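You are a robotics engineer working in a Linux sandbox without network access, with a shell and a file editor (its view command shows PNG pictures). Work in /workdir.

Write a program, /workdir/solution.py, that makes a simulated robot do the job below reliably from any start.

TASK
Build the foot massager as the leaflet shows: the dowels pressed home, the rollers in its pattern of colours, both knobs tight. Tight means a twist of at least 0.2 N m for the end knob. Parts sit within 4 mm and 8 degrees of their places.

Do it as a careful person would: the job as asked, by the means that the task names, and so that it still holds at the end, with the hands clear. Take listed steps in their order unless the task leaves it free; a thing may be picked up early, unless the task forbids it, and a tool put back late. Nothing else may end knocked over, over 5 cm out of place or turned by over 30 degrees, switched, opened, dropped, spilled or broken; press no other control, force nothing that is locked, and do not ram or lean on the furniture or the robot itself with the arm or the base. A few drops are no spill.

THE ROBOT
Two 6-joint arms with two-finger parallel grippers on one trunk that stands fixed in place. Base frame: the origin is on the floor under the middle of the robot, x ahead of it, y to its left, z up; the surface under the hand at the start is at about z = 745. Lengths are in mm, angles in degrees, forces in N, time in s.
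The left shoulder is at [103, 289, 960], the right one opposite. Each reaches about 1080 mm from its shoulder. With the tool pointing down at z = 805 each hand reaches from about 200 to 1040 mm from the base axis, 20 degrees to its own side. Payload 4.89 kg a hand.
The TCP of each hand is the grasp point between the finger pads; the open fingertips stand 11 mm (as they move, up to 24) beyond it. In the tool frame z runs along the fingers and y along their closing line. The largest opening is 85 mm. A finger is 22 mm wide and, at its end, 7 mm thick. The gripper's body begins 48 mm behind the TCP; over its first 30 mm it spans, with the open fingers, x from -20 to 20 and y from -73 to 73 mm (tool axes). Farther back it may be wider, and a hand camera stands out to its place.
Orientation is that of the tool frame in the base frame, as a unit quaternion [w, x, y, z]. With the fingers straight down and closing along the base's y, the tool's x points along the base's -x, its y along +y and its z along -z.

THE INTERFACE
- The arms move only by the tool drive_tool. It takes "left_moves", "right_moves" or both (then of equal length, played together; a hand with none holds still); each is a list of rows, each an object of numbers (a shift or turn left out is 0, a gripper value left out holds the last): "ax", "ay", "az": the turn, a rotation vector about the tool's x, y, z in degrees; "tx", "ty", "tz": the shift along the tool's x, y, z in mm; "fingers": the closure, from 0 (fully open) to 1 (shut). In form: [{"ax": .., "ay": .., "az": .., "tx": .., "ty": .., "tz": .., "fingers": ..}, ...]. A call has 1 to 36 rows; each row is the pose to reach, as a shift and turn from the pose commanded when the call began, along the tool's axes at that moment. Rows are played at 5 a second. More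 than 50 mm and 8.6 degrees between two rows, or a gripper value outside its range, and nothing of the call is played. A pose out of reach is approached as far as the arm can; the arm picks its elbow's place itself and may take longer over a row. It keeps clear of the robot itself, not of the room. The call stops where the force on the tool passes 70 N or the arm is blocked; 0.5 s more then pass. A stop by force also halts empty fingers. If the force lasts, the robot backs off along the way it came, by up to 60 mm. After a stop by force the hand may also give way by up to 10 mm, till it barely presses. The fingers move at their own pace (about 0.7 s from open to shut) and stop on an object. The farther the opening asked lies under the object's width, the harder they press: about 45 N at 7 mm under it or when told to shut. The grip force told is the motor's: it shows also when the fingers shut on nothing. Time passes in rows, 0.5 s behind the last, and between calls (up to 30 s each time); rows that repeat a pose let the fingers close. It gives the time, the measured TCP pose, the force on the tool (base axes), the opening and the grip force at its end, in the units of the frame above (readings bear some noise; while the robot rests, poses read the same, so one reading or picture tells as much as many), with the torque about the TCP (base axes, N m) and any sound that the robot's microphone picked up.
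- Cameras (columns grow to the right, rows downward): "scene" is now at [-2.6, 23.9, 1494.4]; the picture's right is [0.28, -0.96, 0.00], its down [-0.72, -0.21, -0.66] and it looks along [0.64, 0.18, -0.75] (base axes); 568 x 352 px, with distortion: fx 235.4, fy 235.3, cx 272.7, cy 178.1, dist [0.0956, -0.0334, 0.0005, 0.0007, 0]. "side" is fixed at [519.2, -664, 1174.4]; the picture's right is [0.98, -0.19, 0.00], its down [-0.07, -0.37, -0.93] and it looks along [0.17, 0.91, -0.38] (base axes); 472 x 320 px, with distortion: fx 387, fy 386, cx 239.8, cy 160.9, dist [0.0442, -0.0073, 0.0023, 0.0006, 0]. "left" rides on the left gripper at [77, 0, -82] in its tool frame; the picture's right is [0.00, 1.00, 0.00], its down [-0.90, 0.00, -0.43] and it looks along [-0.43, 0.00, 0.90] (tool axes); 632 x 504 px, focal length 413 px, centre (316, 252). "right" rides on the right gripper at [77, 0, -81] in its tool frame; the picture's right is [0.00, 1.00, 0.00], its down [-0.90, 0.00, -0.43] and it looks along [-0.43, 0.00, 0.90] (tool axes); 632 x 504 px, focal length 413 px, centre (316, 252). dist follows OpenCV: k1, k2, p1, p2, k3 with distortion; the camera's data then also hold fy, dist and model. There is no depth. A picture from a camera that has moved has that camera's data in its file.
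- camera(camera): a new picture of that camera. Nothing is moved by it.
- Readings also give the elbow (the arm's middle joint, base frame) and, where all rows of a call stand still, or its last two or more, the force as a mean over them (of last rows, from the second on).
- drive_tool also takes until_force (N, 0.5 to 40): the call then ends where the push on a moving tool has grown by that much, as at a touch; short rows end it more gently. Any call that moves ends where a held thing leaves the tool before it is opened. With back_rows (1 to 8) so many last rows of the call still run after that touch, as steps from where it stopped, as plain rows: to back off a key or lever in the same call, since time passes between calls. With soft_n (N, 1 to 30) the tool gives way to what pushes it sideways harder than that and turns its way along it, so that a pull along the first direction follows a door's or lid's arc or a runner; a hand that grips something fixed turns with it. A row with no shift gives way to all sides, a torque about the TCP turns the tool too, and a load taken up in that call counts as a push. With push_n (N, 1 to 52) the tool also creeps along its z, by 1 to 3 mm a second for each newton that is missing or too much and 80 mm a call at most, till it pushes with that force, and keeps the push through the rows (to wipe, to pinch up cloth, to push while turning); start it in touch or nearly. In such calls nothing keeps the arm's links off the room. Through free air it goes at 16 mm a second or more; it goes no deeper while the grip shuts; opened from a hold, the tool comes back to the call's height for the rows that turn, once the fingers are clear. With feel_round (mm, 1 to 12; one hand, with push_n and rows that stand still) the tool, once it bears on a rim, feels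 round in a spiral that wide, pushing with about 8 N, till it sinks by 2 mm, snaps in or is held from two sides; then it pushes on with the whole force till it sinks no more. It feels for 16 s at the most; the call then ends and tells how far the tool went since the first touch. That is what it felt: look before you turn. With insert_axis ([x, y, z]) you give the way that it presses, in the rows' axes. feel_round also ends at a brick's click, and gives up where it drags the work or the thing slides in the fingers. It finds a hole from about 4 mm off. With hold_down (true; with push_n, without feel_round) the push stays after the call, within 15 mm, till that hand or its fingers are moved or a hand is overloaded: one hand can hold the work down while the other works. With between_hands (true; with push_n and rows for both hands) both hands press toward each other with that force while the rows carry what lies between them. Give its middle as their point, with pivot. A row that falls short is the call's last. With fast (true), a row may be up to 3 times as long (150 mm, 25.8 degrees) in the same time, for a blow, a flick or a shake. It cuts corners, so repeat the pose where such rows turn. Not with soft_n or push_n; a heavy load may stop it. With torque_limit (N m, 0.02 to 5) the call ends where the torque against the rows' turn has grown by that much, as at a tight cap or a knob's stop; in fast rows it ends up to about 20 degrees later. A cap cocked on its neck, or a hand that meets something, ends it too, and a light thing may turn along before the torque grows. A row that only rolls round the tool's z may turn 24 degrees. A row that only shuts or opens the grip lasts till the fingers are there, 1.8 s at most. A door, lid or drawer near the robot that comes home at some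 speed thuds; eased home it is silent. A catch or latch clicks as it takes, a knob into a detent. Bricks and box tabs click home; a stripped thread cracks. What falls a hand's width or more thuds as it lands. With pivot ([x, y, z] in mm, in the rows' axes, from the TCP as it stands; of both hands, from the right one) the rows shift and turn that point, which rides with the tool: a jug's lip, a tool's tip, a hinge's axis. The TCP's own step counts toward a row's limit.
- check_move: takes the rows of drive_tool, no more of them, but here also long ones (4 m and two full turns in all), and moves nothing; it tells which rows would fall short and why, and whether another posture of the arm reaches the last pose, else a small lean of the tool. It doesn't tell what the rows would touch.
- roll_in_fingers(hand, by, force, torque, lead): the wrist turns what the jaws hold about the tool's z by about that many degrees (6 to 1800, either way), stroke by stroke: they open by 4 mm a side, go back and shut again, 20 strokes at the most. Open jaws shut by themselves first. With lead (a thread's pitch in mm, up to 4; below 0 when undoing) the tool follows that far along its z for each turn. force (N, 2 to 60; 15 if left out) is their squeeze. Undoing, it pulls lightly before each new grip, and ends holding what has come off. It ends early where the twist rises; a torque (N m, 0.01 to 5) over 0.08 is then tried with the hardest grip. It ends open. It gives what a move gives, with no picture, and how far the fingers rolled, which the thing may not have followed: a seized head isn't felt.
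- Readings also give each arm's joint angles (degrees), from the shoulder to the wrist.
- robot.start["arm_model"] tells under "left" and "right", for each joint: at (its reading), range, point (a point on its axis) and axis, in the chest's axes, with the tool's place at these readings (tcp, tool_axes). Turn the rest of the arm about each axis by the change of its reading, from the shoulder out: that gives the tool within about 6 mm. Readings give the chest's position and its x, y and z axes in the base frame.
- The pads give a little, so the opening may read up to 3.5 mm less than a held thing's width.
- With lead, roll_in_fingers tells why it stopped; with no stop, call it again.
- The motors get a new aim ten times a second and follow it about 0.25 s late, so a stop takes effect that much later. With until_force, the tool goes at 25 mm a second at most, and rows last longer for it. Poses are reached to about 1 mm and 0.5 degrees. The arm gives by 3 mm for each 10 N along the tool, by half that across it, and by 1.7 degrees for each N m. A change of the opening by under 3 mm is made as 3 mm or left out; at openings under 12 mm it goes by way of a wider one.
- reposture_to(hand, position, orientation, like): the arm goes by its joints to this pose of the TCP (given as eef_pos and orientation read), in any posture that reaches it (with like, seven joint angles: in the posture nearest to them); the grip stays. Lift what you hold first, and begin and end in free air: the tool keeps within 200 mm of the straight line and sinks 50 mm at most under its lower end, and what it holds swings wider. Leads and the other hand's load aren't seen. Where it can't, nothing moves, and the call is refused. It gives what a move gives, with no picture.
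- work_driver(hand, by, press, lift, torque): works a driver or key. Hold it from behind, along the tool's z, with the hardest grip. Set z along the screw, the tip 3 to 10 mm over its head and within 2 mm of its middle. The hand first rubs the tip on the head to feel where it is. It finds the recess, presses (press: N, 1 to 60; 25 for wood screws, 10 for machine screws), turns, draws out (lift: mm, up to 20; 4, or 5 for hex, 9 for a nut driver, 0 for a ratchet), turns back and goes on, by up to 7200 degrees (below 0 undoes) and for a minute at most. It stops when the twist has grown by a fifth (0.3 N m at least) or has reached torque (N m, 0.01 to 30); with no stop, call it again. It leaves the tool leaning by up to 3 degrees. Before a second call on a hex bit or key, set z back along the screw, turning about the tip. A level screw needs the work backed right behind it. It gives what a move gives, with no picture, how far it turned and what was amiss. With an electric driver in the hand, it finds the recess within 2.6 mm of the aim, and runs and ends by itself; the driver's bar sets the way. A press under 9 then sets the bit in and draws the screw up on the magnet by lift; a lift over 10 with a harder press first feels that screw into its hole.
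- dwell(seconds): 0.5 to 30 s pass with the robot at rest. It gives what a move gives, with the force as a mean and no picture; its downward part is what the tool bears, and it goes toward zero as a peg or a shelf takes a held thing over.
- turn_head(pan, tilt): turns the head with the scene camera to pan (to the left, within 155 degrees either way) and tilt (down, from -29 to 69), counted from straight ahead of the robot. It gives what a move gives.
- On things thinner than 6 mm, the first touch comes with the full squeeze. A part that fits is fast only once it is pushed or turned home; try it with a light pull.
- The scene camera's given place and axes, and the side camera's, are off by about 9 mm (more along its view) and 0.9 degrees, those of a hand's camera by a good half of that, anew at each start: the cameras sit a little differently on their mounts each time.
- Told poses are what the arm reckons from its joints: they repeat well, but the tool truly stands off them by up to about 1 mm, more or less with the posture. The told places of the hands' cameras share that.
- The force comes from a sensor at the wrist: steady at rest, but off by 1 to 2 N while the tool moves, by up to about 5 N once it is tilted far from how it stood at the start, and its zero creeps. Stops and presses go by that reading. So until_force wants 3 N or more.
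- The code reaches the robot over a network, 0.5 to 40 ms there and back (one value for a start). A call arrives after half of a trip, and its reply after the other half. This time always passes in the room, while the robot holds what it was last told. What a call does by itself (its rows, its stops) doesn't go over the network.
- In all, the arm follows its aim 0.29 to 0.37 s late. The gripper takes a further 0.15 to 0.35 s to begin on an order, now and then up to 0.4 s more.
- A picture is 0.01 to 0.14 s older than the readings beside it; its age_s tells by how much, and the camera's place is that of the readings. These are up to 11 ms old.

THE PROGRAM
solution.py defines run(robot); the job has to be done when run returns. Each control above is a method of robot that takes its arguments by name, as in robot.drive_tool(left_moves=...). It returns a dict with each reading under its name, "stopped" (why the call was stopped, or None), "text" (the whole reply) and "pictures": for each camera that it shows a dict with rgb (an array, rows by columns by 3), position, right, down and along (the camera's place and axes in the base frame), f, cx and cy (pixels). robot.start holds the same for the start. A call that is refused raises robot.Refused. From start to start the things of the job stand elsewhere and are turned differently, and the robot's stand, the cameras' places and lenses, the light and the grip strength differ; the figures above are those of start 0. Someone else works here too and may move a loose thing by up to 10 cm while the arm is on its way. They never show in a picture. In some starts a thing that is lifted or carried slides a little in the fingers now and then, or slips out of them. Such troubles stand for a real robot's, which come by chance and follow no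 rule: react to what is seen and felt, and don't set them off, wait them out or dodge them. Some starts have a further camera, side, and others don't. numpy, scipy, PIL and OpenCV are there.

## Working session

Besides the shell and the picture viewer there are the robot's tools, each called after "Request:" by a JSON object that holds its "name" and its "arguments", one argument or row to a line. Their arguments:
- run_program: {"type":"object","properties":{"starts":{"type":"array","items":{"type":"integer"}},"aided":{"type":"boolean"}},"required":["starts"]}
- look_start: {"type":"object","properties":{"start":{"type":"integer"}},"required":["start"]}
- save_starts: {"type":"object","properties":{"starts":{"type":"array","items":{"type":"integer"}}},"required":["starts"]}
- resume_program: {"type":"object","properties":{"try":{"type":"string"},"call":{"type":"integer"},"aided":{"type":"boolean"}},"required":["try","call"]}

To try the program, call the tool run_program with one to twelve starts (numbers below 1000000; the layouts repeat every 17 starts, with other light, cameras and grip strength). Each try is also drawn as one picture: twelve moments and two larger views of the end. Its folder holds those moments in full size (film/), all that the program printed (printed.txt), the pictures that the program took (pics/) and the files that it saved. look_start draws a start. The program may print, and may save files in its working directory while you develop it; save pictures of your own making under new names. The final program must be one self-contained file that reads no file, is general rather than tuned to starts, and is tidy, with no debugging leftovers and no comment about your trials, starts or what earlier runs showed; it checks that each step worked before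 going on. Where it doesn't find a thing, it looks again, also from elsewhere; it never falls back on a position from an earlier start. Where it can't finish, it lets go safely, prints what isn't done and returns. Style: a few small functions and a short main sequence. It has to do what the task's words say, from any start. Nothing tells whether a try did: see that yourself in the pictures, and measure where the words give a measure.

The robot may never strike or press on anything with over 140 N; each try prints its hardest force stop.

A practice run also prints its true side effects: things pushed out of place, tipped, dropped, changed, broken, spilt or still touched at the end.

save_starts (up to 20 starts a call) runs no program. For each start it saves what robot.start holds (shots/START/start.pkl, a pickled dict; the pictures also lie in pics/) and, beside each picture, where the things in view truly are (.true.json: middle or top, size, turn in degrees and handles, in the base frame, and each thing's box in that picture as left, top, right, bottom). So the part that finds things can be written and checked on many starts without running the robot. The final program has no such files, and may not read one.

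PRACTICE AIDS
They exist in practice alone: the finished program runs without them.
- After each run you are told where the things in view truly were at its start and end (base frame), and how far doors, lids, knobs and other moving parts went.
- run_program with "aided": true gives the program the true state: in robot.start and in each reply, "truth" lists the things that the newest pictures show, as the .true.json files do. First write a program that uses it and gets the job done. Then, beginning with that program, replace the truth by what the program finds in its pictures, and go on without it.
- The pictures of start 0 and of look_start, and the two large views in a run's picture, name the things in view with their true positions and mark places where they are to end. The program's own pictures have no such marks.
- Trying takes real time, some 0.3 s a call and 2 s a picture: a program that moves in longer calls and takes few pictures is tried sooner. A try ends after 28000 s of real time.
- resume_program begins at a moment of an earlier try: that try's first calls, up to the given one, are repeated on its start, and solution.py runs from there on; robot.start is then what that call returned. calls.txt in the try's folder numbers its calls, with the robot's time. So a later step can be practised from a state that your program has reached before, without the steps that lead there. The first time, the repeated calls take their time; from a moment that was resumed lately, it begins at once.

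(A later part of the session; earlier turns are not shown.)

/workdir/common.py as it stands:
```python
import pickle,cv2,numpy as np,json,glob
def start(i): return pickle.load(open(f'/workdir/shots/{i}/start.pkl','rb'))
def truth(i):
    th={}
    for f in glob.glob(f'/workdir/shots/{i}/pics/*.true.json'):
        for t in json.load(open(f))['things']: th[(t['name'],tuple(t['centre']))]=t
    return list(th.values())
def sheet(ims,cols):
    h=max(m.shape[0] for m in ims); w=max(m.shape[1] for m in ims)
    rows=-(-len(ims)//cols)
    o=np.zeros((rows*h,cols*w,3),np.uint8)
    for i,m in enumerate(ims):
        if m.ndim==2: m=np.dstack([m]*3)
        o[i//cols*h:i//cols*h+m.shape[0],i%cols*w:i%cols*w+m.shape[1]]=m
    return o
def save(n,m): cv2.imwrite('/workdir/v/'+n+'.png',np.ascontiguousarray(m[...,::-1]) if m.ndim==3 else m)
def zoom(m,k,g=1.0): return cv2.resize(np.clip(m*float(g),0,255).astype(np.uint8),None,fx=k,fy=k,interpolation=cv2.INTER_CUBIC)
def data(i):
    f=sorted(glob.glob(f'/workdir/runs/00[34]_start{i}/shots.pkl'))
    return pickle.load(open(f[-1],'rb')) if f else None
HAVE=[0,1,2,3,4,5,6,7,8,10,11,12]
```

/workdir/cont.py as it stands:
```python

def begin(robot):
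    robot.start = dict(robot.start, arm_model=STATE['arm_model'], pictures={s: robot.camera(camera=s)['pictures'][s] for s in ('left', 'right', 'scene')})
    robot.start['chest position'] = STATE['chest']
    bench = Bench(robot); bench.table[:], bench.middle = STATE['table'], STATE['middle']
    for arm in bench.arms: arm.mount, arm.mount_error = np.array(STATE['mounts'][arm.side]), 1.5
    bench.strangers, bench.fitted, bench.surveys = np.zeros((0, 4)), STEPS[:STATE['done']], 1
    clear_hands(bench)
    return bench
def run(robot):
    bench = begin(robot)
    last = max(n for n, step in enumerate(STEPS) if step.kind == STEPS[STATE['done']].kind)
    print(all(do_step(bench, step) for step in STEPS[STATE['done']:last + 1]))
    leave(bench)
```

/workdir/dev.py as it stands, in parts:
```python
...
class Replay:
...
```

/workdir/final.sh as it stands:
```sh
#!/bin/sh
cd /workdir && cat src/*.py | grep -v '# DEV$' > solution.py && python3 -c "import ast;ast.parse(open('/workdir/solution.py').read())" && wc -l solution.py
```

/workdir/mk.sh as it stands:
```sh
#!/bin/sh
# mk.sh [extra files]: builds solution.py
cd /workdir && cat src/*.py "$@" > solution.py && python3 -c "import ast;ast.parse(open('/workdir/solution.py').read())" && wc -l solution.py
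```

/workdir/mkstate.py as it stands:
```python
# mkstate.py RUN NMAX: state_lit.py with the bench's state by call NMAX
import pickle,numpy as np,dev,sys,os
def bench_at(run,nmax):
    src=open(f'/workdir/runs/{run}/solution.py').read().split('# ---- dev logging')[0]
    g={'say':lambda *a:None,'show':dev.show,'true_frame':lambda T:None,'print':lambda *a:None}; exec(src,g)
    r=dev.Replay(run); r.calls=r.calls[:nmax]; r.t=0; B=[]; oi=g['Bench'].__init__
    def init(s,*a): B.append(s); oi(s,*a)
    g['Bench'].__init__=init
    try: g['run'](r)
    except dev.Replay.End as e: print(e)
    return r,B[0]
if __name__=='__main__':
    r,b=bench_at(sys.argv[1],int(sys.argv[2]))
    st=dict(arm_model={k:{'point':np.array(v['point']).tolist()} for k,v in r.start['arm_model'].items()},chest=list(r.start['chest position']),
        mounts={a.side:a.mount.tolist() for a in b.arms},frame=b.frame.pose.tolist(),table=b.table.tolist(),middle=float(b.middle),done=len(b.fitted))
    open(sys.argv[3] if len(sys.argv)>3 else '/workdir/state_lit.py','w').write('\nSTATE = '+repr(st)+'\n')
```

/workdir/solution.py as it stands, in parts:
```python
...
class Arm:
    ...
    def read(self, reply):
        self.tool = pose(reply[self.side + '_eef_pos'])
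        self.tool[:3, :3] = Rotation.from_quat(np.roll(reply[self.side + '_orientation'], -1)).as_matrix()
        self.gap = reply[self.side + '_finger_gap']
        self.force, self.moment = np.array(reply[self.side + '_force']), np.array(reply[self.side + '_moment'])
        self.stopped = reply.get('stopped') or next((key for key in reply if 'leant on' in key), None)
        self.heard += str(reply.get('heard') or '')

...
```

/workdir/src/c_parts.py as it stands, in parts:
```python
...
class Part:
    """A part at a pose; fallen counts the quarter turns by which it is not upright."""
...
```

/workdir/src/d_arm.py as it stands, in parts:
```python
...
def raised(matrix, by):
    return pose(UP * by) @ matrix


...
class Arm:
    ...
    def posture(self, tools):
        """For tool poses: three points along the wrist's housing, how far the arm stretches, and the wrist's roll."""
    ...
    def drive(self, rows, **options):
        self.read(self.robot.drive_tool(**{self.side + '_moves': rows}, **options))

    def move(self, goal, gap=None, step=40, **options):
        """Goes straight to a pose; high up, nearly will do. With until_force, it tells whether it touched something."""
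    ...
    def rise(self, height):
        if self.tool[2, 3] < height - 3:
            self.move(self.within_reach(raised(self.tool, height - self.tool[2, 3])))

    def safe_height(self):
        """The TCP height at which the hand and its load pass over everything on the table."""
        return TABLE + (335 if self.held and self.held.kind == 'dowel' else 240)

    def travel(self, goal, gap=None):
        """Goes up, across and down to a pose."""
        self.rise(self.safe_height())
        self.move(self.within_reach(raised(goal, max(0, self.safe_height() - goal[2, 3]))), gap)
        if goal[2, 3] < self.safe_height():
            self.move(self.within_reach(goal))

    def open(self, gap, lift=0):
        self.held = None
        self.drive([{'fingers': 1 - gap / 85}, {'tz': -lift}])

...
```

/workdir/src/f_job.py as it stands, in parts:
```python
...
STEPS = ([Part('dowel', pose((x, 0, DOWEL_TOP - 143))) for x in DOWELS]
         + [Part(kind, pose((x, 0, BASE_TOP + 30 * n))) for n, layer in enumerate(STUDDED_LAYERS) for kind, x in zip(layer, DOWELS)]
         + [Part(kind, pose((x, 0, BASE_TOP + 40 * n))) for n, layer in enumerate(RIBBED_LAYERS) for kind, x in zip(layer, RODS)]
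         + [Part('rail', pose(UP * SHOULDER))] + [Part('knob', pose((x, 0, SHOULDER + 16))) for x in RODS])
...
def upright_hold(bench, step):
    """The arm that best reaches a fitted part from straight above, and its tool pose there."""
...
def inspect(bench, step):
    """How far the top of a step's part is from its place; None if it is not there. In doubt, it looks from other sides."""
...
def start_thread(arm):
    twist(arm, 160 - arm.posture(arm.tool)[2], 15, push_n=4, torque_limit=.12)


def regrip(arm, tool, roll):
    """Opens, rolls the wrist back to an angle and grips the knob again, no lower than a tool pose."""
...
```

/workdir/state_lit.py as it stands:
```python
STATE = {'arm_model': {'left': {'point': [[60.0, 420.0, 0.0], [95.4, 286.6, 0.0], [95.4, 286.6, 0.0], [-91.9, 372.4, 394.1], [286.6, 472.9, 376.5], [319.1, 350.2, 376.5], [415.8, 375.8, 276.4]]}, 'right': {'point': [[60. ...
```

```bash
cd /workdir && sed -n 270,296p runs/054_start225/log.txt | cut -c1-170; grep -h -E "^  turn 28" runs/04[789]_*/log.txt runs/054*/log.txt | awk '{print $NF}' | sort | uniq -c; grep -h -E "^  turn 28.*False" runs/0[2-5]*/log.txt; python3 - <<'E'
from dev import *
r=Replay('054_start225')
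for n,(name,kw,o) in enumerate(r.calls,1):
    if kw.get('torque_limit') in (.38,) or kw.get('torque_limit')==.15 and o['stopped']: print(n,o['stopped'],'|',o['text'][:600].replace('\n',' / '))
E
```

```text
  frame 1.0 [-0.1  0.2 -0.1  0.1] truth None
 put [ 0. -0.] at [780.06 196.07 898.38]
  try True [-0.4  0.5 10.2  0.1 -0.  -0.1] z 163.6 [-1.4  0.1  1.3]
  turn 167 [780.3 196.6 934.5] 160 [-3.  -1.2  2.9] [0.16 0.15 0.01] 28.7 False
  frame 0.94 [ 0.3 -1.2 -0.5  0.6] truth None
  on 0.89 [-0.05  0.37  8.93]
  turn -168 [781.  196.5 937.4] -160 [-0.3 -0.6 -0.1] [ 0.1  -0.03 -0.03] 39.9 False
  turn 320 [781.  196.7 930.6] 160 [1.1 1.5 9.7] [-0.02  0.15 -0.02] 28.7 False
  turn -320 [780.3 196.4 930.3] -160 [-0.7 -1.  -0.1] [ 0.18 -0.11 -0.02] 39.9 False
  turn 320 [780.8 196.5 929.4] 160 [-2.5  1.6 10.4] [-0.15  0.03  0.01] 28.7 False
  turn -320 [780.8 196.  929.4] -160 [-0.6 -0.1  0.2] [ 0.06 -0.09 -0.01] 40.9 False
  turn 320 [781.1 196.4 928.5] 160 [-0.7  0.5 10.1] [0.16 0.12 0.01] 28.7 False
  turn -320 [780.6 196.3 929. ] -160 [ 0.  -0.7  0.3] [ 0.12  0.   -0.04] 40.3 False
  turn 320 [780.6 196.3 926.9] 160 [-2.3  0.   9.9] [0.29 0.02 0.  ] 28.4 False
  turn -320 [780.6 196.3 927.1] -160 [-0.6 -1.4  0.2] [ 0.22 -0.08 -0.01] 39.9 False
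  turn 320 [781.1 196.4 926.2] 160 [-1.8  0.7 10.5] [-0.01 -0.08 -0.01] 28.7 False
  turn -320 [780.4 196.2 925.7] -160 [-0.3 -0.8 -0.3] [ 0.14 -0.03 -0.03] 40.9 False
  turn 320 [780.5 195.9 924.7] 160 [-0.1 -1.7 10.1] [-0.06  0.2   0.01] 28.7 False
  turn -320 [780.5 196.2 925. ] -160 [-0.5 -0.9 -0.3] [ 0.18 -0.07 -0.03] 40.3 False
   ! 620 1194 drive_tool None stopped in row 11 (left hand): the torque grew by the amount asked; the commanded pose is now the measured one
  turn 320 [780.5 196.  925.1] -83 [-0.8 -3.5  0.4] [ 0.18 -0.04 -0.22] 28.4 True
  turn 83 [781.1 196.3 930.9] 0 [ 0.1 -0.7  1. ] [ 0.13  0.03 -0.03] 40.3 False
   ! 626 1206 drive_tool None stopped in row 9 (left hand): the torque grew by the amount asked; the commanded pose is now the measured one
  turn 28 [780.7 196.3 925.1] 5 [-1.  -0.7  1.3] [ 0.2   0.   -0.21] 28.7 True
  frame 0.8 [ 0.5 -9.5  1.   7.5] truth None
  on 0.99 [-0.22  0.47  1.77]
STEP knob [-81.   0. 154.] call 630 t 1212.2
      1 False
     57 True
  turn 28 [506.6  32.3 924.2] 27 [-1.4  1.7 16.5] [-0.02 -0.14  0.36] 28.5 False
  turn 28 [729.8 195.2 926. ] 28 [ 0.   1.1 16.5] [0.   0.1  0.13] 28.9 False
  turn 28 [788.7 125.9 923.6] 27 [ 0.2 -1.8 15.7] [0.01 0.12 0.38] 28.9 False
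620 stopped in row 11 (left hand): the torque grew by the amount asked; the commanded pose is now the measured one | t: 1194.3 / left_eef_pos: [780.5, 196.0, 925.1] / left_orientation: [0.002, -0.612, 0.791, 0.0] / left_force: [-0.8, -3.5, 0.4] / left_moment: [0.18, -0.04, -0.22] / left_finger_gap: 28.4 / left_grasp_force: 57.4 / left_joint angles: [7.1, 39.4, 0.0, 68.7, 108.2, 90.2, 82.6] / left_elbow: [327.2, 379.9, 1288.7] / right_eef_pos: [296.1, -463.1, 1421.1] / right_orientation: [0.0, 0.091, 0.996, 0.0] / right_force: [0.0, 0.2, -0.7] / right_moment: [-0.03, -0.02, -0.01] / right_finger_gap: 84.8 / right_grasp_force: 0.0 / right_joint angles: [-44.3, -20.3, 0.0, 59.4, 39.0, 89.9, -33.8] / right_elbow: [-41.0, -312.0, 1358.1] / left j
626 stopped in row 9 (left hand): the torque grew by the amount asked; the commanded pose is now the measured one | t: 1205.6 / left_eef_pos: [780.7, 196.3, 925.1] / left_orientation: [0.001, 0.107, 0.994, -0.001] / left_force: [-1.0, -0.7, 1.3] / left_moment: [0.2, 0.0, -0.21] / left_finger_gap: 28.7 / left_grasp_force: 56.5 / left_joint angles: [7.0, 39.4, 0.0, 68.7, 108.1, 89.9, -5.3] / left_elbow: [327.0, 380.1, 1288.0] / right_eef_pos: [296.0, -463.0, 1421.1] / right_orientation: [0.001, 0.091, 0.996, 0.0] / right_force: [0.0, 0.4, -0.9] / right_moment: [-0.05, -0.01, -0.02] / right_finger_gap: 84.8 / right_grasp_force: 0.0 / right_joint angles: [-44.3, -20.4, 0.0, 59.4, 39.0, 89.9, -33.8] / right_elbow: [-41.0, -312.0, 1358.1] / left 
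700 stopped in row 12 (left hand): the torque grew by the amount asked; the commanded pose is now the measured one | t: 1472.1 / left_eef_pos: [805.0, 36.0, 926.1] / left_orientation: [0.004, -0.449, 0.894, -0.001] / left_force: [0.4, -0.2, 0.4] / left_moment: [0.09, -0.02, -0.42] / left_finger_gap: 28.4 / left_grasp_force: 56.7 / left_joint angles: [18.1, 52.5, 0.0, 44.9, 97.8, 90.3, 71.4] / left_elbow: [378.0, 308.0, 1218.1] / right_eef_pos: [296.4, -463.3, 1420.1] / right_orientation: [0.002, 0.091, 0.996, -0.001] / right_force: [0.2, -0.3, -0.7] / right_moment: [0.05, 0.03, -0.01] / right_finger_gap: 41.6 / right_grasp_force: 0.0 / right_joint angles: [-44.3, -20.5, 0.0, 59.7, 39.4, 90.0, -33.7] / right_elbow: [-41.9, -311.1, 1358.2] / l
706 stopped in row 4 (left hand): the torque grew by the amount asked; the commanded pose is now the measured one | t: 1480.8 / left_eef_pos: [804.8, 35.6, 926.5] / left_orientation: [0.003, 0.164, 0.986, 0.001] / left_force: [-1.5, 0.4, 1.6] / left_moment: [-0.06, -0.06, -0.13] / left_finger_gap: 28.7 / left_grasp_force: 56.0 / left_joint angles: [18.1, 52.6, 0.0, 44.8, 97.6, 90.1, -0.7] / left_elbow: [379.0, 307.9, 1218.1] / right_eef_pos: [296.3, -463.4, 1420.1] / right_orientation: [0.002, 0.091, 0.996, -0.001] / right_force: [0.5, 0.4, -1.0] / right_moment: [-0.05, 0.09, -0.02] / right_finger_gap: 41.6 / right_grasp_force: 0.1 / right_joint angles: [-44.2, -20.5, 0.0, 59.7, 39.4, 90.0, -33.7] / right_elbow: [-41.9, -311.1, 1358.2] / le
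```

```bash
cd /workdir && cat > exp14.py <<'E'

def run(robot):
    bench = begin(robot)
    bench.frame = Part('frame', np.array(STATE['frame']))
    for step in STEPS[-2:]:
        bench.fitted = STEPS[:STEPS.index(step)]
        print(inspect(bench, step))
        arm, tool = upright_hold(bench, step)
        arm.travel(raised(tool, 30), 40)
        arm.move(raised(tool, 6), until_force=5)
        regrip(arm, tool, 0)
        arm.drive([{}] * 6, push_n=16)
        out = []
        for n in range(14):
            arm.drive([{'az': -.5}] * 3, push_n=16)
            out.append((round(float(arm.posture(arm.tool)[2]), 1), float(arm.moment[2])))
        print(out)
        arm.open(42, lift=5)
        arm.rise(arm.safe_height())
E
timeout 450 python3 mkstate.py 054_start213 712 && cat state_lit.py | tail -c 200 && ./mk.sh state_lit.py cont.py exp14.py devlog.py
```

```text
diverged at 712
683], [0.0, 0.0, 1.0, 744.3175847962298], [0.0, 0.0, 0.0, 1.0]], 'table': [[1.0, 0.0, 0.0, 435.0], [0.0, 1.0, 0.0, 585.0], [0.0, 0.0, 1.0, 745.0], [0.0, 0.0, 0.0, 1.0]], 'middle': -410.0, 'done': 18}
1476 solution.py
```

Request:
{"name": "resume_program", "arguments": {
  "try": "054_start213",
  "call": 712
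}}

```text
start 213: the program ran to its end; ended at 1425 s after 56 calls; force stops 0; side effects: none; picture: runs/055_start213/film.png
truly, at the start (base frame, mm): massager frame middle [619.0, 179.0, 827.0], turned -92.0 degrees; ribbed roller middle [663.0, 476.0, 765.0], turned -124.0 degrees; ribbed roller middle [575.0, 495.0, 765.0], turned 174.0 degrees; ribbed roller middle [621.0, -167.0, 765.0], turned 1.0 degrees; brown studded roller middle [533.0, 387.0, 760.0], turned 101.0 degrees; red studded roller middle [463.0, 182.0, 760.0], turned -150.0 degrees; brown studded roller middle [643.0, -16.0, 760.0], turned -114.0 degrees; red studded roller middle [518.0, -131.0, 760.0], turned 14.0 degrees; red studded roller middle [727.0, 412.0, 760.0], turned -11.0 degrees; brown studded roller middle [670.0, -95.0, 760.0], turned 110.0 degrees; red studded roller middle [493.0, -23.0, 760.0], turned 88.0 degrees; brown studded roller middle [628.0, 355.0, 760.0], turned 32.0 degrees; ribbed roller middle [537.0, 141.0, 765.0], turned 113.0 degrees; ribbed roller middle [730.0, -224.0, 765.0], turned 136.0 degrees; ribbed roller middle [513.0, 55.0, 765.0], turned 57.0 degrees; side rail middle [775.0, 207.0, 753.0], turned 74.0 degrees
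truly, at the end (base frame, mm): massager frame middle [629.0, 180.0, 827.0], turned -93.0 degrees; ribbed roller middle [633.0, 261.0, 861.0], turned 138.0 degrees; ribbed roller middle [626.0, 100.0, 861.0], turned 28.0 degrees; ribbed roller middle [633.0, 261.0, 821.0], turned -22.0 degrees; brown studded roller middle [628.0, 153.0, 866.0], turned 19.0 degrees; red studded roller middle [628.0, 153.0, 776.0], turned 178.0 degrees; brown studded roller middle [628.0, 153.0, 806.0], turned -117.0 degrees; red studded roller middle [628.0, 153.0, 836.0], turned 35.0 degrees; red studded roller middle [631.0, 207.0, 866.0], turned -125.0 degrees; brown studded roller middle [631.0, 207.0, 836.0], turned 165.0 degrees; red studded roller middle [631.0, 207.0, 806.0], turned 71.0 degrees; brown studded roller middle [631.0, 207.0, 776.0], turned -12.0 degrees; ribbed roller middle [625.0, 99.0, 781.0], turned 112.0 degrees; ribbed roller middle [626.0, 99.0, 821.0], turned -165.0 degrees; ribbed roller middle [633.0, 261.0, 781.0], turned 17.0 degrees; side rail middle [629.0, 180.0, 891.0], turned -92.0 degrees
[1.1  0.31 0.82]
[(-0.3, -0.41), (-0.7, -0.2), (-1.4, -0.45), (-1.8, -0.24), (-2.3, -0.42), (-2.8, -0.1), (-3.1, -0.12), (-3.8, -0.14), (-4.4, -0.07), (-5.0, -0.39), (-5.1, -0.35), (-5.6, -0.28), (-6.3, -0.29), (-6.7, -0.3)]
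[-0.74  0.07  0.59]
[(-0.2, -0.21), (-0.6, -0.34), (-0.8, -0.33), (-1.2, -0.26), (-1.6, -0.34), (-2.6, -0.42), (-2.9, -0.35), (-3.5, -0.29), (-3.8, -0.41), (-4.6, -0.35), (-4.9, -0.41), (-5.4, -0.4), (-5.7, -0.38), (-6.2, -0.38)]
```

```bash
cd /workdir; awk '/STEP/{n++} n>=6 && n<=10' runs/054_start221/log.txt | grep -v "press\|pick\|seen\|cost\|gap" | cut -c1-120; grep -B9 -A3 "376 632" runs/054_start223/log.txt | cut -c1-120
```

```text
STEP brown [-27.   0.  46.] call 206 t 346.6
  grip brown 0.78 [ 0.7  0.  -0.5  0.   0.3 -0. ]
  frame 0.73 [-0.1  0.  -0.2 -0.1] truth None
 put [-45.  -0.] at [679.34 137.63 830.55]
  try True [ 0.4  0.3 63.5 -0.2  0.1  0.1] z 149.0 [-0.4  0.6  1.6]
  grip brown 0.8 [ 0.7 -0.  -0.5  0.   0.1 -0. ]
  try True [ 0.4 -0.1 63.3 -0.3 -0.2 -0.4] z 148.8 [-0.8 -0.1  1.5]
  grip brown 0.8 [ 0.7 -0.  -0.4  0.   0.  -0. ]
  try True [ 0.8  0.7 63.4  0.4  0.   0.1] z 148.9 [-0.6  0.8  1.2]
  grip brown 0.81 [ 0.8 -0.  -0.5  0.  -0.1 -0. ]
  try True [ 1.1  1.2 63.1  0.3 -0.1 -0.4] z 148.6 [-0.6 -0.8  1.3]
  grip brown 0.82 [ 0.7 -0.  -0.3  0.  -0.2 -0. ]
  try True [ 0.4 -0.  63.4 -0.1  0.   0.2] z 149.0 [-1.   1.1  1.5]
  grip brown 0.82 [ 0.5 -0.  -0.2 -0.  -0.2 -0. ]
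  try True [ 0.3  0.  63.3 -0.2  0.  -0.4] z 148.8 [-0.7 -0.1  0.8]
  grip brown 0.81 [ 0.7 -0.  -0.4  0.  -0.3 -0.1]
  try True [ 0.2  0.4 63.   0.3  0.2  0.2] z 148.5 [-0.8 -0.2  0.7]
  grip brown 0.79 [ 0.6 -0.1 -0.2  0.  -0.3 -0.1]
  try True [-0.6 -0.  63.4  0.   0.3  0.2] z 149.0 [-1.  -0.3  0.7]
  grip brown 0.82 [ 0.6 -0.  -0.3  0.1 -0.3 -0.1]
  try True [ 0.4  0.5 63.4  0.5 -0.6 -0.3] z 148.9 [-1.2  0.4  0.8]
  grip brown 0.82 [ 0.6 -0.1 -0.1  0.1 -0.4 -0.1]
  try True [ 0.6  0.3 63.3  0.2 -0.   0.2] z 148.9 [-1.1 -0.5  1.3]
  grip brown 0.82 [ 0.7 -0.  -0.3  0.1 -0.5 -0.1]
  try True [ 0.4  0.  63.1 -0.1  0.  -0.2] z 148.7 [-0.8 -0.4  1.2]
  grip brown 0.85 [ 0.6 -0.  -0.2  0.2 -0.6 -0.1]
  try False [-0.1  0.3 -2.4  0.   0.1 -0.2] z 83.1 [-1.4  0.3  0.1]
  frame 0.72 [0.3 0.4 0.3 0.2] truth None
  on 0.9 [ 1.58 -0.69  0.55]
STEP brown [27.  0. 76.] call 276 t 426.7
  grip brown 0.89 [ 0.7 -0.1 -0.6  0.  -0.3  0. ]
  frame 0.74 [-0.  -0.6 -0.  -0.1] truth None
 put [-60.  -7.] at [679.6  191.93 830.76]
  try False [ 0.1 -0.6 -3.  -0.4 -0.2  0.3] z 82.8 [-0.7  0.  -0.2]
  frame 0.72 [-0.2  0.2  0.1  0. ] truth None
  on 0.87 [ 0.53  0.33 -0.31]
STEP red [-27.   0.  76.] call 293 t 457.1
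  grip red 0.8 [ 0.5 -0.  -0.8  0.   0.1  0. ]
  frame 0.71 [-0.  -0.3 -0.5  0. ] truth None
 put [-60.  -0.] at [679.81 137.7  830.42]
  try True [ 0.6 -0.3 63.3  0.1 -0.3 -0. ] z 148.8 [ 0.2 -0.2  0.7]
  grip red 0.84 [ 0.4 -0.1 -0.8 -0.   0.   0. ]
  try True [ 1.   0.6 63.4  0.2  0.  -0. ] z 148.8 [-0.6  0.   0.6]
  grip red 0.84 [ 0.4 -0.1 -0.7 -0.  -0.3  0. ]
  try True [ 0.2  0.4 63.3  0.1  0.2 -0. ] z 148.8 [-0.2  0.5  1.3]
  grip red 0.84 [ 0.4 -0.1 -0.7 -0.1 -0.   0. ]
  try True [ 0.9  0.8 63.3 -0.   0.  -0. ] z 148.7 [-0.9  0.1  1.6]
  grip red 0.86 [ 0.5 -0.1 -0.7 -0.1 -0.5  0. ]
  try True [-0.3 -0.3 63.4  0.1  0.1 -0. ] z 148.9 [-0.4  0.   1.3]
  grip red 0.84 [ 0.5 -0.1 -0.7 -0.1 -0.7  0. ]
  try False [-0.2 -0.2 -3.  -0.3  0.5 -0. ] z 82.4 [-0.7  0.5  0.1]
  frame 0.7 [-0.1  0.5  0.7  0. ] truth None
  on 0.67 [0.77 0.37 0.57]
STEP red [ 27.   0. 106.] call 340 t 515.8
  grip red 0.82 [ 0.1 -0.1 -0.  -0.  -0.1 -0. ]
  frame 0.69 [ 0.2 -1.9  0.7  0. ] truth None
 put [45. -7.] at [681.2  191.8  851.84]
  try False [ 0.4  0.3 -0.7  0.1 -0.2  0.4] z 106.1 [-0.6 -0.5  6.5]
  frame 0.64 [-0.4 -1.6  0.7  1.4] truth None
  on 0.57 [-1.77 -0.42 -0.01]
STEP brown [-27.   0. 106.] call 362 t 556.0
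  grip brown 0.89 [ 1.1  0.  -0.5  0.   0.2  0. ]
  frame 0.74 [ 0.4 -0.1 -1.8 -4.2] truth None
 put [-58. -14.] at [681.73 137.86 850.68]
  try False [ 0.3 -0.  -0.6 -0.  -0.3 -0.2] z 105.1 [-2.   0.2  6.3]
  frame 0.66 [-0.4  4.  -0.3  3. ] truth None
  on 0.83 [2.02 0.18 0.42]
STEP ribbed [-81.   0.  16.] call 362 t 602.2
 cost 36.0
 pick ribbed 0 [658.94 348.81 745.  ] left [ 0. -0.]
  seen 0.95 [-0.53  0.06  0.  ]
  gap 38.8 [ 0.2 -0.9  0.2 -0.3 -0.  -0.1]
  grip ribbed 0.99 [ 1.4 -0.1 -1.4  0.1  0.1 -0. ]
  frame 0.73 [0.  0.4 1.5 0.3] truth None
 put [-59.  -0.] at [782.89 122.79 841.01]
  try False [ 0.8  0.5 -3.1 -0.1 -0.1  0.2] z 92.9 [-0.6 -0.7  0. ]
   ! 376 632 drive_tool thud 
  frame 0.63 [0.5 0.2 0.6 0.3] truth None
  on 0.76 [ 0.1  -0.32  0.23]
STEP ribbed [81.  0. 56.] call 379 t 634.6
```

```bash
cd /workdir && ./final.sh && awk '{ if (length($0) > 120) n++; if (length($0) > 130) m++ } END { print n, m }' solution.py && awk 'length($0) > 120 {print NR": "$0}' solution.py | cut -c1-60 | wc -l; python3 - <<'E'
import ast,re,collections
s=open('/workdir/solution.py').read(); t=ast.parse(s)
names=collections.Counter(re.findall(r'[A-Za-z_]\w*',re.sub(r'""".*?"""|#.*?\n','',s,flags=re.S)))
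for n in ast.walk(t):
    if isinstance(n,(ast.FunctionDef,ast.ClassDef)):
        if names[n.name]<2: print('unused',n.name)
        if isinstance(n,ast.FunctionDef):
            L=n.end_lineno-n.lineno+1
            if L>20: print('long',n.name,L)
            stores={x.id for x in ast.walk(n) if isinstance(x,ast.Name) and isinstance(x.ctx,ast.Store)}|{a.arg for a in n.args.args}
            loads={x.id for x in ast.walk(n) if isinstance(x,ast.Name) and isinstance(x.ctx,ast.Load)}
            if stores-loads-{'_','self'}: print('unused local',n.name,stores-loads)
            if not ast.get_docstring(n) and L>4: print('nodoc',n.name,L)
print([k for k,v in names.items() if v==1 and k.isupper()])
E
```

```text
1377 solution.py
33 9
33
long trace 24
long fit 23
nodoc plank 5
nodoc fallen_kind 7
long find_table 24
long calibrate 23
long pick 21
nodoc free_spots 6
long set_on 21
nodoc clear_hands 5
long do_step 29
unused run
nodoc run 7
nodoc __init__ 13
nodoc front 6
nodoc loose_parts 13
nodoc __init__ 8
nodoc read 7
nodoc look 11
nodoc __init__ 7
nodoc posts 5
['T', 'MORPH_CLOSE', 'INTER_LINEAR', 'INTER_CUBIC', 'INTER_NEAREST', 'BORDER_CONSTANT', 'DIST_L2', 'MORPH_OPEN']
```

```bash
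cd /workdir && cp -r src src_054 && grep -n -v '# DEV$' src/*.py | awk -F: '{ l=$0; sub(/^[^:]*:[^:]*:/,"",l); if (length(l) > 120) print $1":"$2":"l }' | sed 's/^src\///'
```

```text
c_parts.py:5:Kind = namedtuple('Kind', 'length width height grip_height pad symmetry outlines in_hand on_frame grip_along', defaults=[0])
c_parts.py:15:    return Kind(39, 39, height, height - 10, 10, 15, [(body, WARM), bore], [(body, ANY), bore], [(circle(18.3, height), ANY)])
c_parts.py:20:    rims, whole = [circle(radius, 16, x) for radius, places in holes for x in places], (np.vstack([top, top - 16 * UP]), WARM)
c_parts.py:68:        other.pose, other.outlines = self.pose @ change, [(carry(inverse(change), body), cue) for body, cue in self.outlines]
c_parts.py:122:        middle, ring = (np.median([picture.at(picture.light, carry(where, circle(radius, self.height))) for picture in pictures],
c_parts.py:136:        """The same part, fitted with its height and lean left free. Its pose stays level; its outlines take the lean."""
c_parts.py:140:        found, other.share = locate([(picture, outlines) for picture in pictures], self.pose @ pose(middle), spread, (12, 8, 8, 4, 2))
c_parts.py:143:        other.pose, other.leans = pose([*found[:2, 3], lowest], UP * yaw_of(found)), found[2, 2] < math.cos(math.radians(4))
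c_parts.py:166:    layers = [(picture, np.dstack([picture.shown, picture.table, np.log(np.minimum(picture.light, 1))])) for picture in pictures]
c_parts.py:261:            parts += [part for part in fallen if part.confirmed(pictures, (8, 4, 2, 2)) and part.share > upright.share + .08]
c_parts.py:271:        guesses = [part for part in found if part.oblong] + [part for place in places for part in ways_to_rest(kind, place)]
c_parts.py:274:        parts = [part for part in parts if part.covered_by(fixtures) < .45 and not any(other.contains(part.place) for other in known)]
c_parts.py:316:    steady = Picture(dict(pictures[0].data, rgb=np.percentile([picture.data['rgb'] for picture in pictures], 70, axis=0)), mount)
d_arm.py:195:        slides, spread = ([0], (0, 1, 0, .3, 3, 0)) if self.held.kind == 'dowel' else ([0, 7, 14, 21], (3, 1, 3, .3, 3, .3))
d_arm.py:197:        found, share = max((locate(views, raised(self.load() @ middle, -slid), spread, reaches) for slid, reaches in guesses),
e_bench.py:36:        return picture.without(carry(frame, body.clip((-np.inf, -np.inf, height))) for body in bodies if body[:, 2].max() > height + 5)
e_bench.py:46:            bare = [(6, covered, SHOULDER), (TIP, max(covered, SHOULDER), ROD_TOP)] if x in RODS else [(6, covered, DOWEL_TOP)] * bool(stack)
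e_bench.py:47:            outlines[ROD_TOP] += [(peg(radius, bottom - 1, top, radius / 4, x), ANY) for radius, bottom, top in bare if top - bottom > 20]
e_bench.py:84:        """The best way to hold a part at a pose with that tilt, turned as its shape allows. The way down may slant a little."""
e_bench.py:132:        """Each arm's pictures of its half of the kit, from elsewhere each time, and of a sought place from all round."""
e_bench.py:138:                                         for depth, alongs in ((110, (390, 190, -10)), (330, (-10, 190, 390))) for along in alongs])]
f_job.py:6:         + [Part(kind, pose((x, 0, BASE_TOP + 30 * n))) for n, layer in enumerate(STUDDED_LAYERS) for kind, x in zip(layer, DOWELS)]
f_job.py:7:         + [Part(kind, pose((x, 0, BASE_TOP + 40 * n))) for n, layer in enumerate(RIBBED_LAYERS) for kind, x in zip(layer, RODS)]
f_job.py:30:    ways = [(bench.best_pose(arm, goal, tilt, raised(goal.pose, height), posts, slant=step.kind == 'rail'), height) for height in heights]
f_job.py:41:    yield from filter(None, (bench.view(arm, part.place, yaw_and_tilt(tool)[0] + turn, TABLE + 240) for turn in (90, -90)))
f_job.py:79:    bench.parts.append(Part(part.kind, pose([*place_of(arm.load())[:2], level], UP * (yaw_of(arm.load()) - part.turn)), part.fallen))
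f_job.py:105:    cost, tool = min(((way.cost + best_take(bench, user, spot, user_tilt).cost + np.linalg.norm(spot.place - hold.place) / 50,
f_job.py:124:    ways = [(best_take(bench, arm, part, tilt).cost + use + np.linalg.norm(part.place - bench.frame.place) / 25, part, arm, tilt)
f_job.py:144:    arm.grip = arm.first_grip = arm.grip @ toppled(part.kind, part.fallen) @ inverse(toppled(part.kind, arm.held.fallen))
f_job.py:153:    cost, tool = min(((way.cost + distance / 50, way.tool) for way, distance in ways), key=cost_of, default=(np.inf, None))
f_job.py:170:            take(bench, upright, {(arm, tilt): best_put(bench, arm, step, tilt).cost for arm, tilt in product(bench.arms, TILTS)})
f_job.py:279:    views = [(bench.seen_from_above(picture, bench.frame.pose, bench.fitted, step.place[2] + step.height), step.on_frame)]
f_job.py:286:    """How far the top of a step's part is from its place; None if it is not there. In doubt, it looks from other sides."""
```

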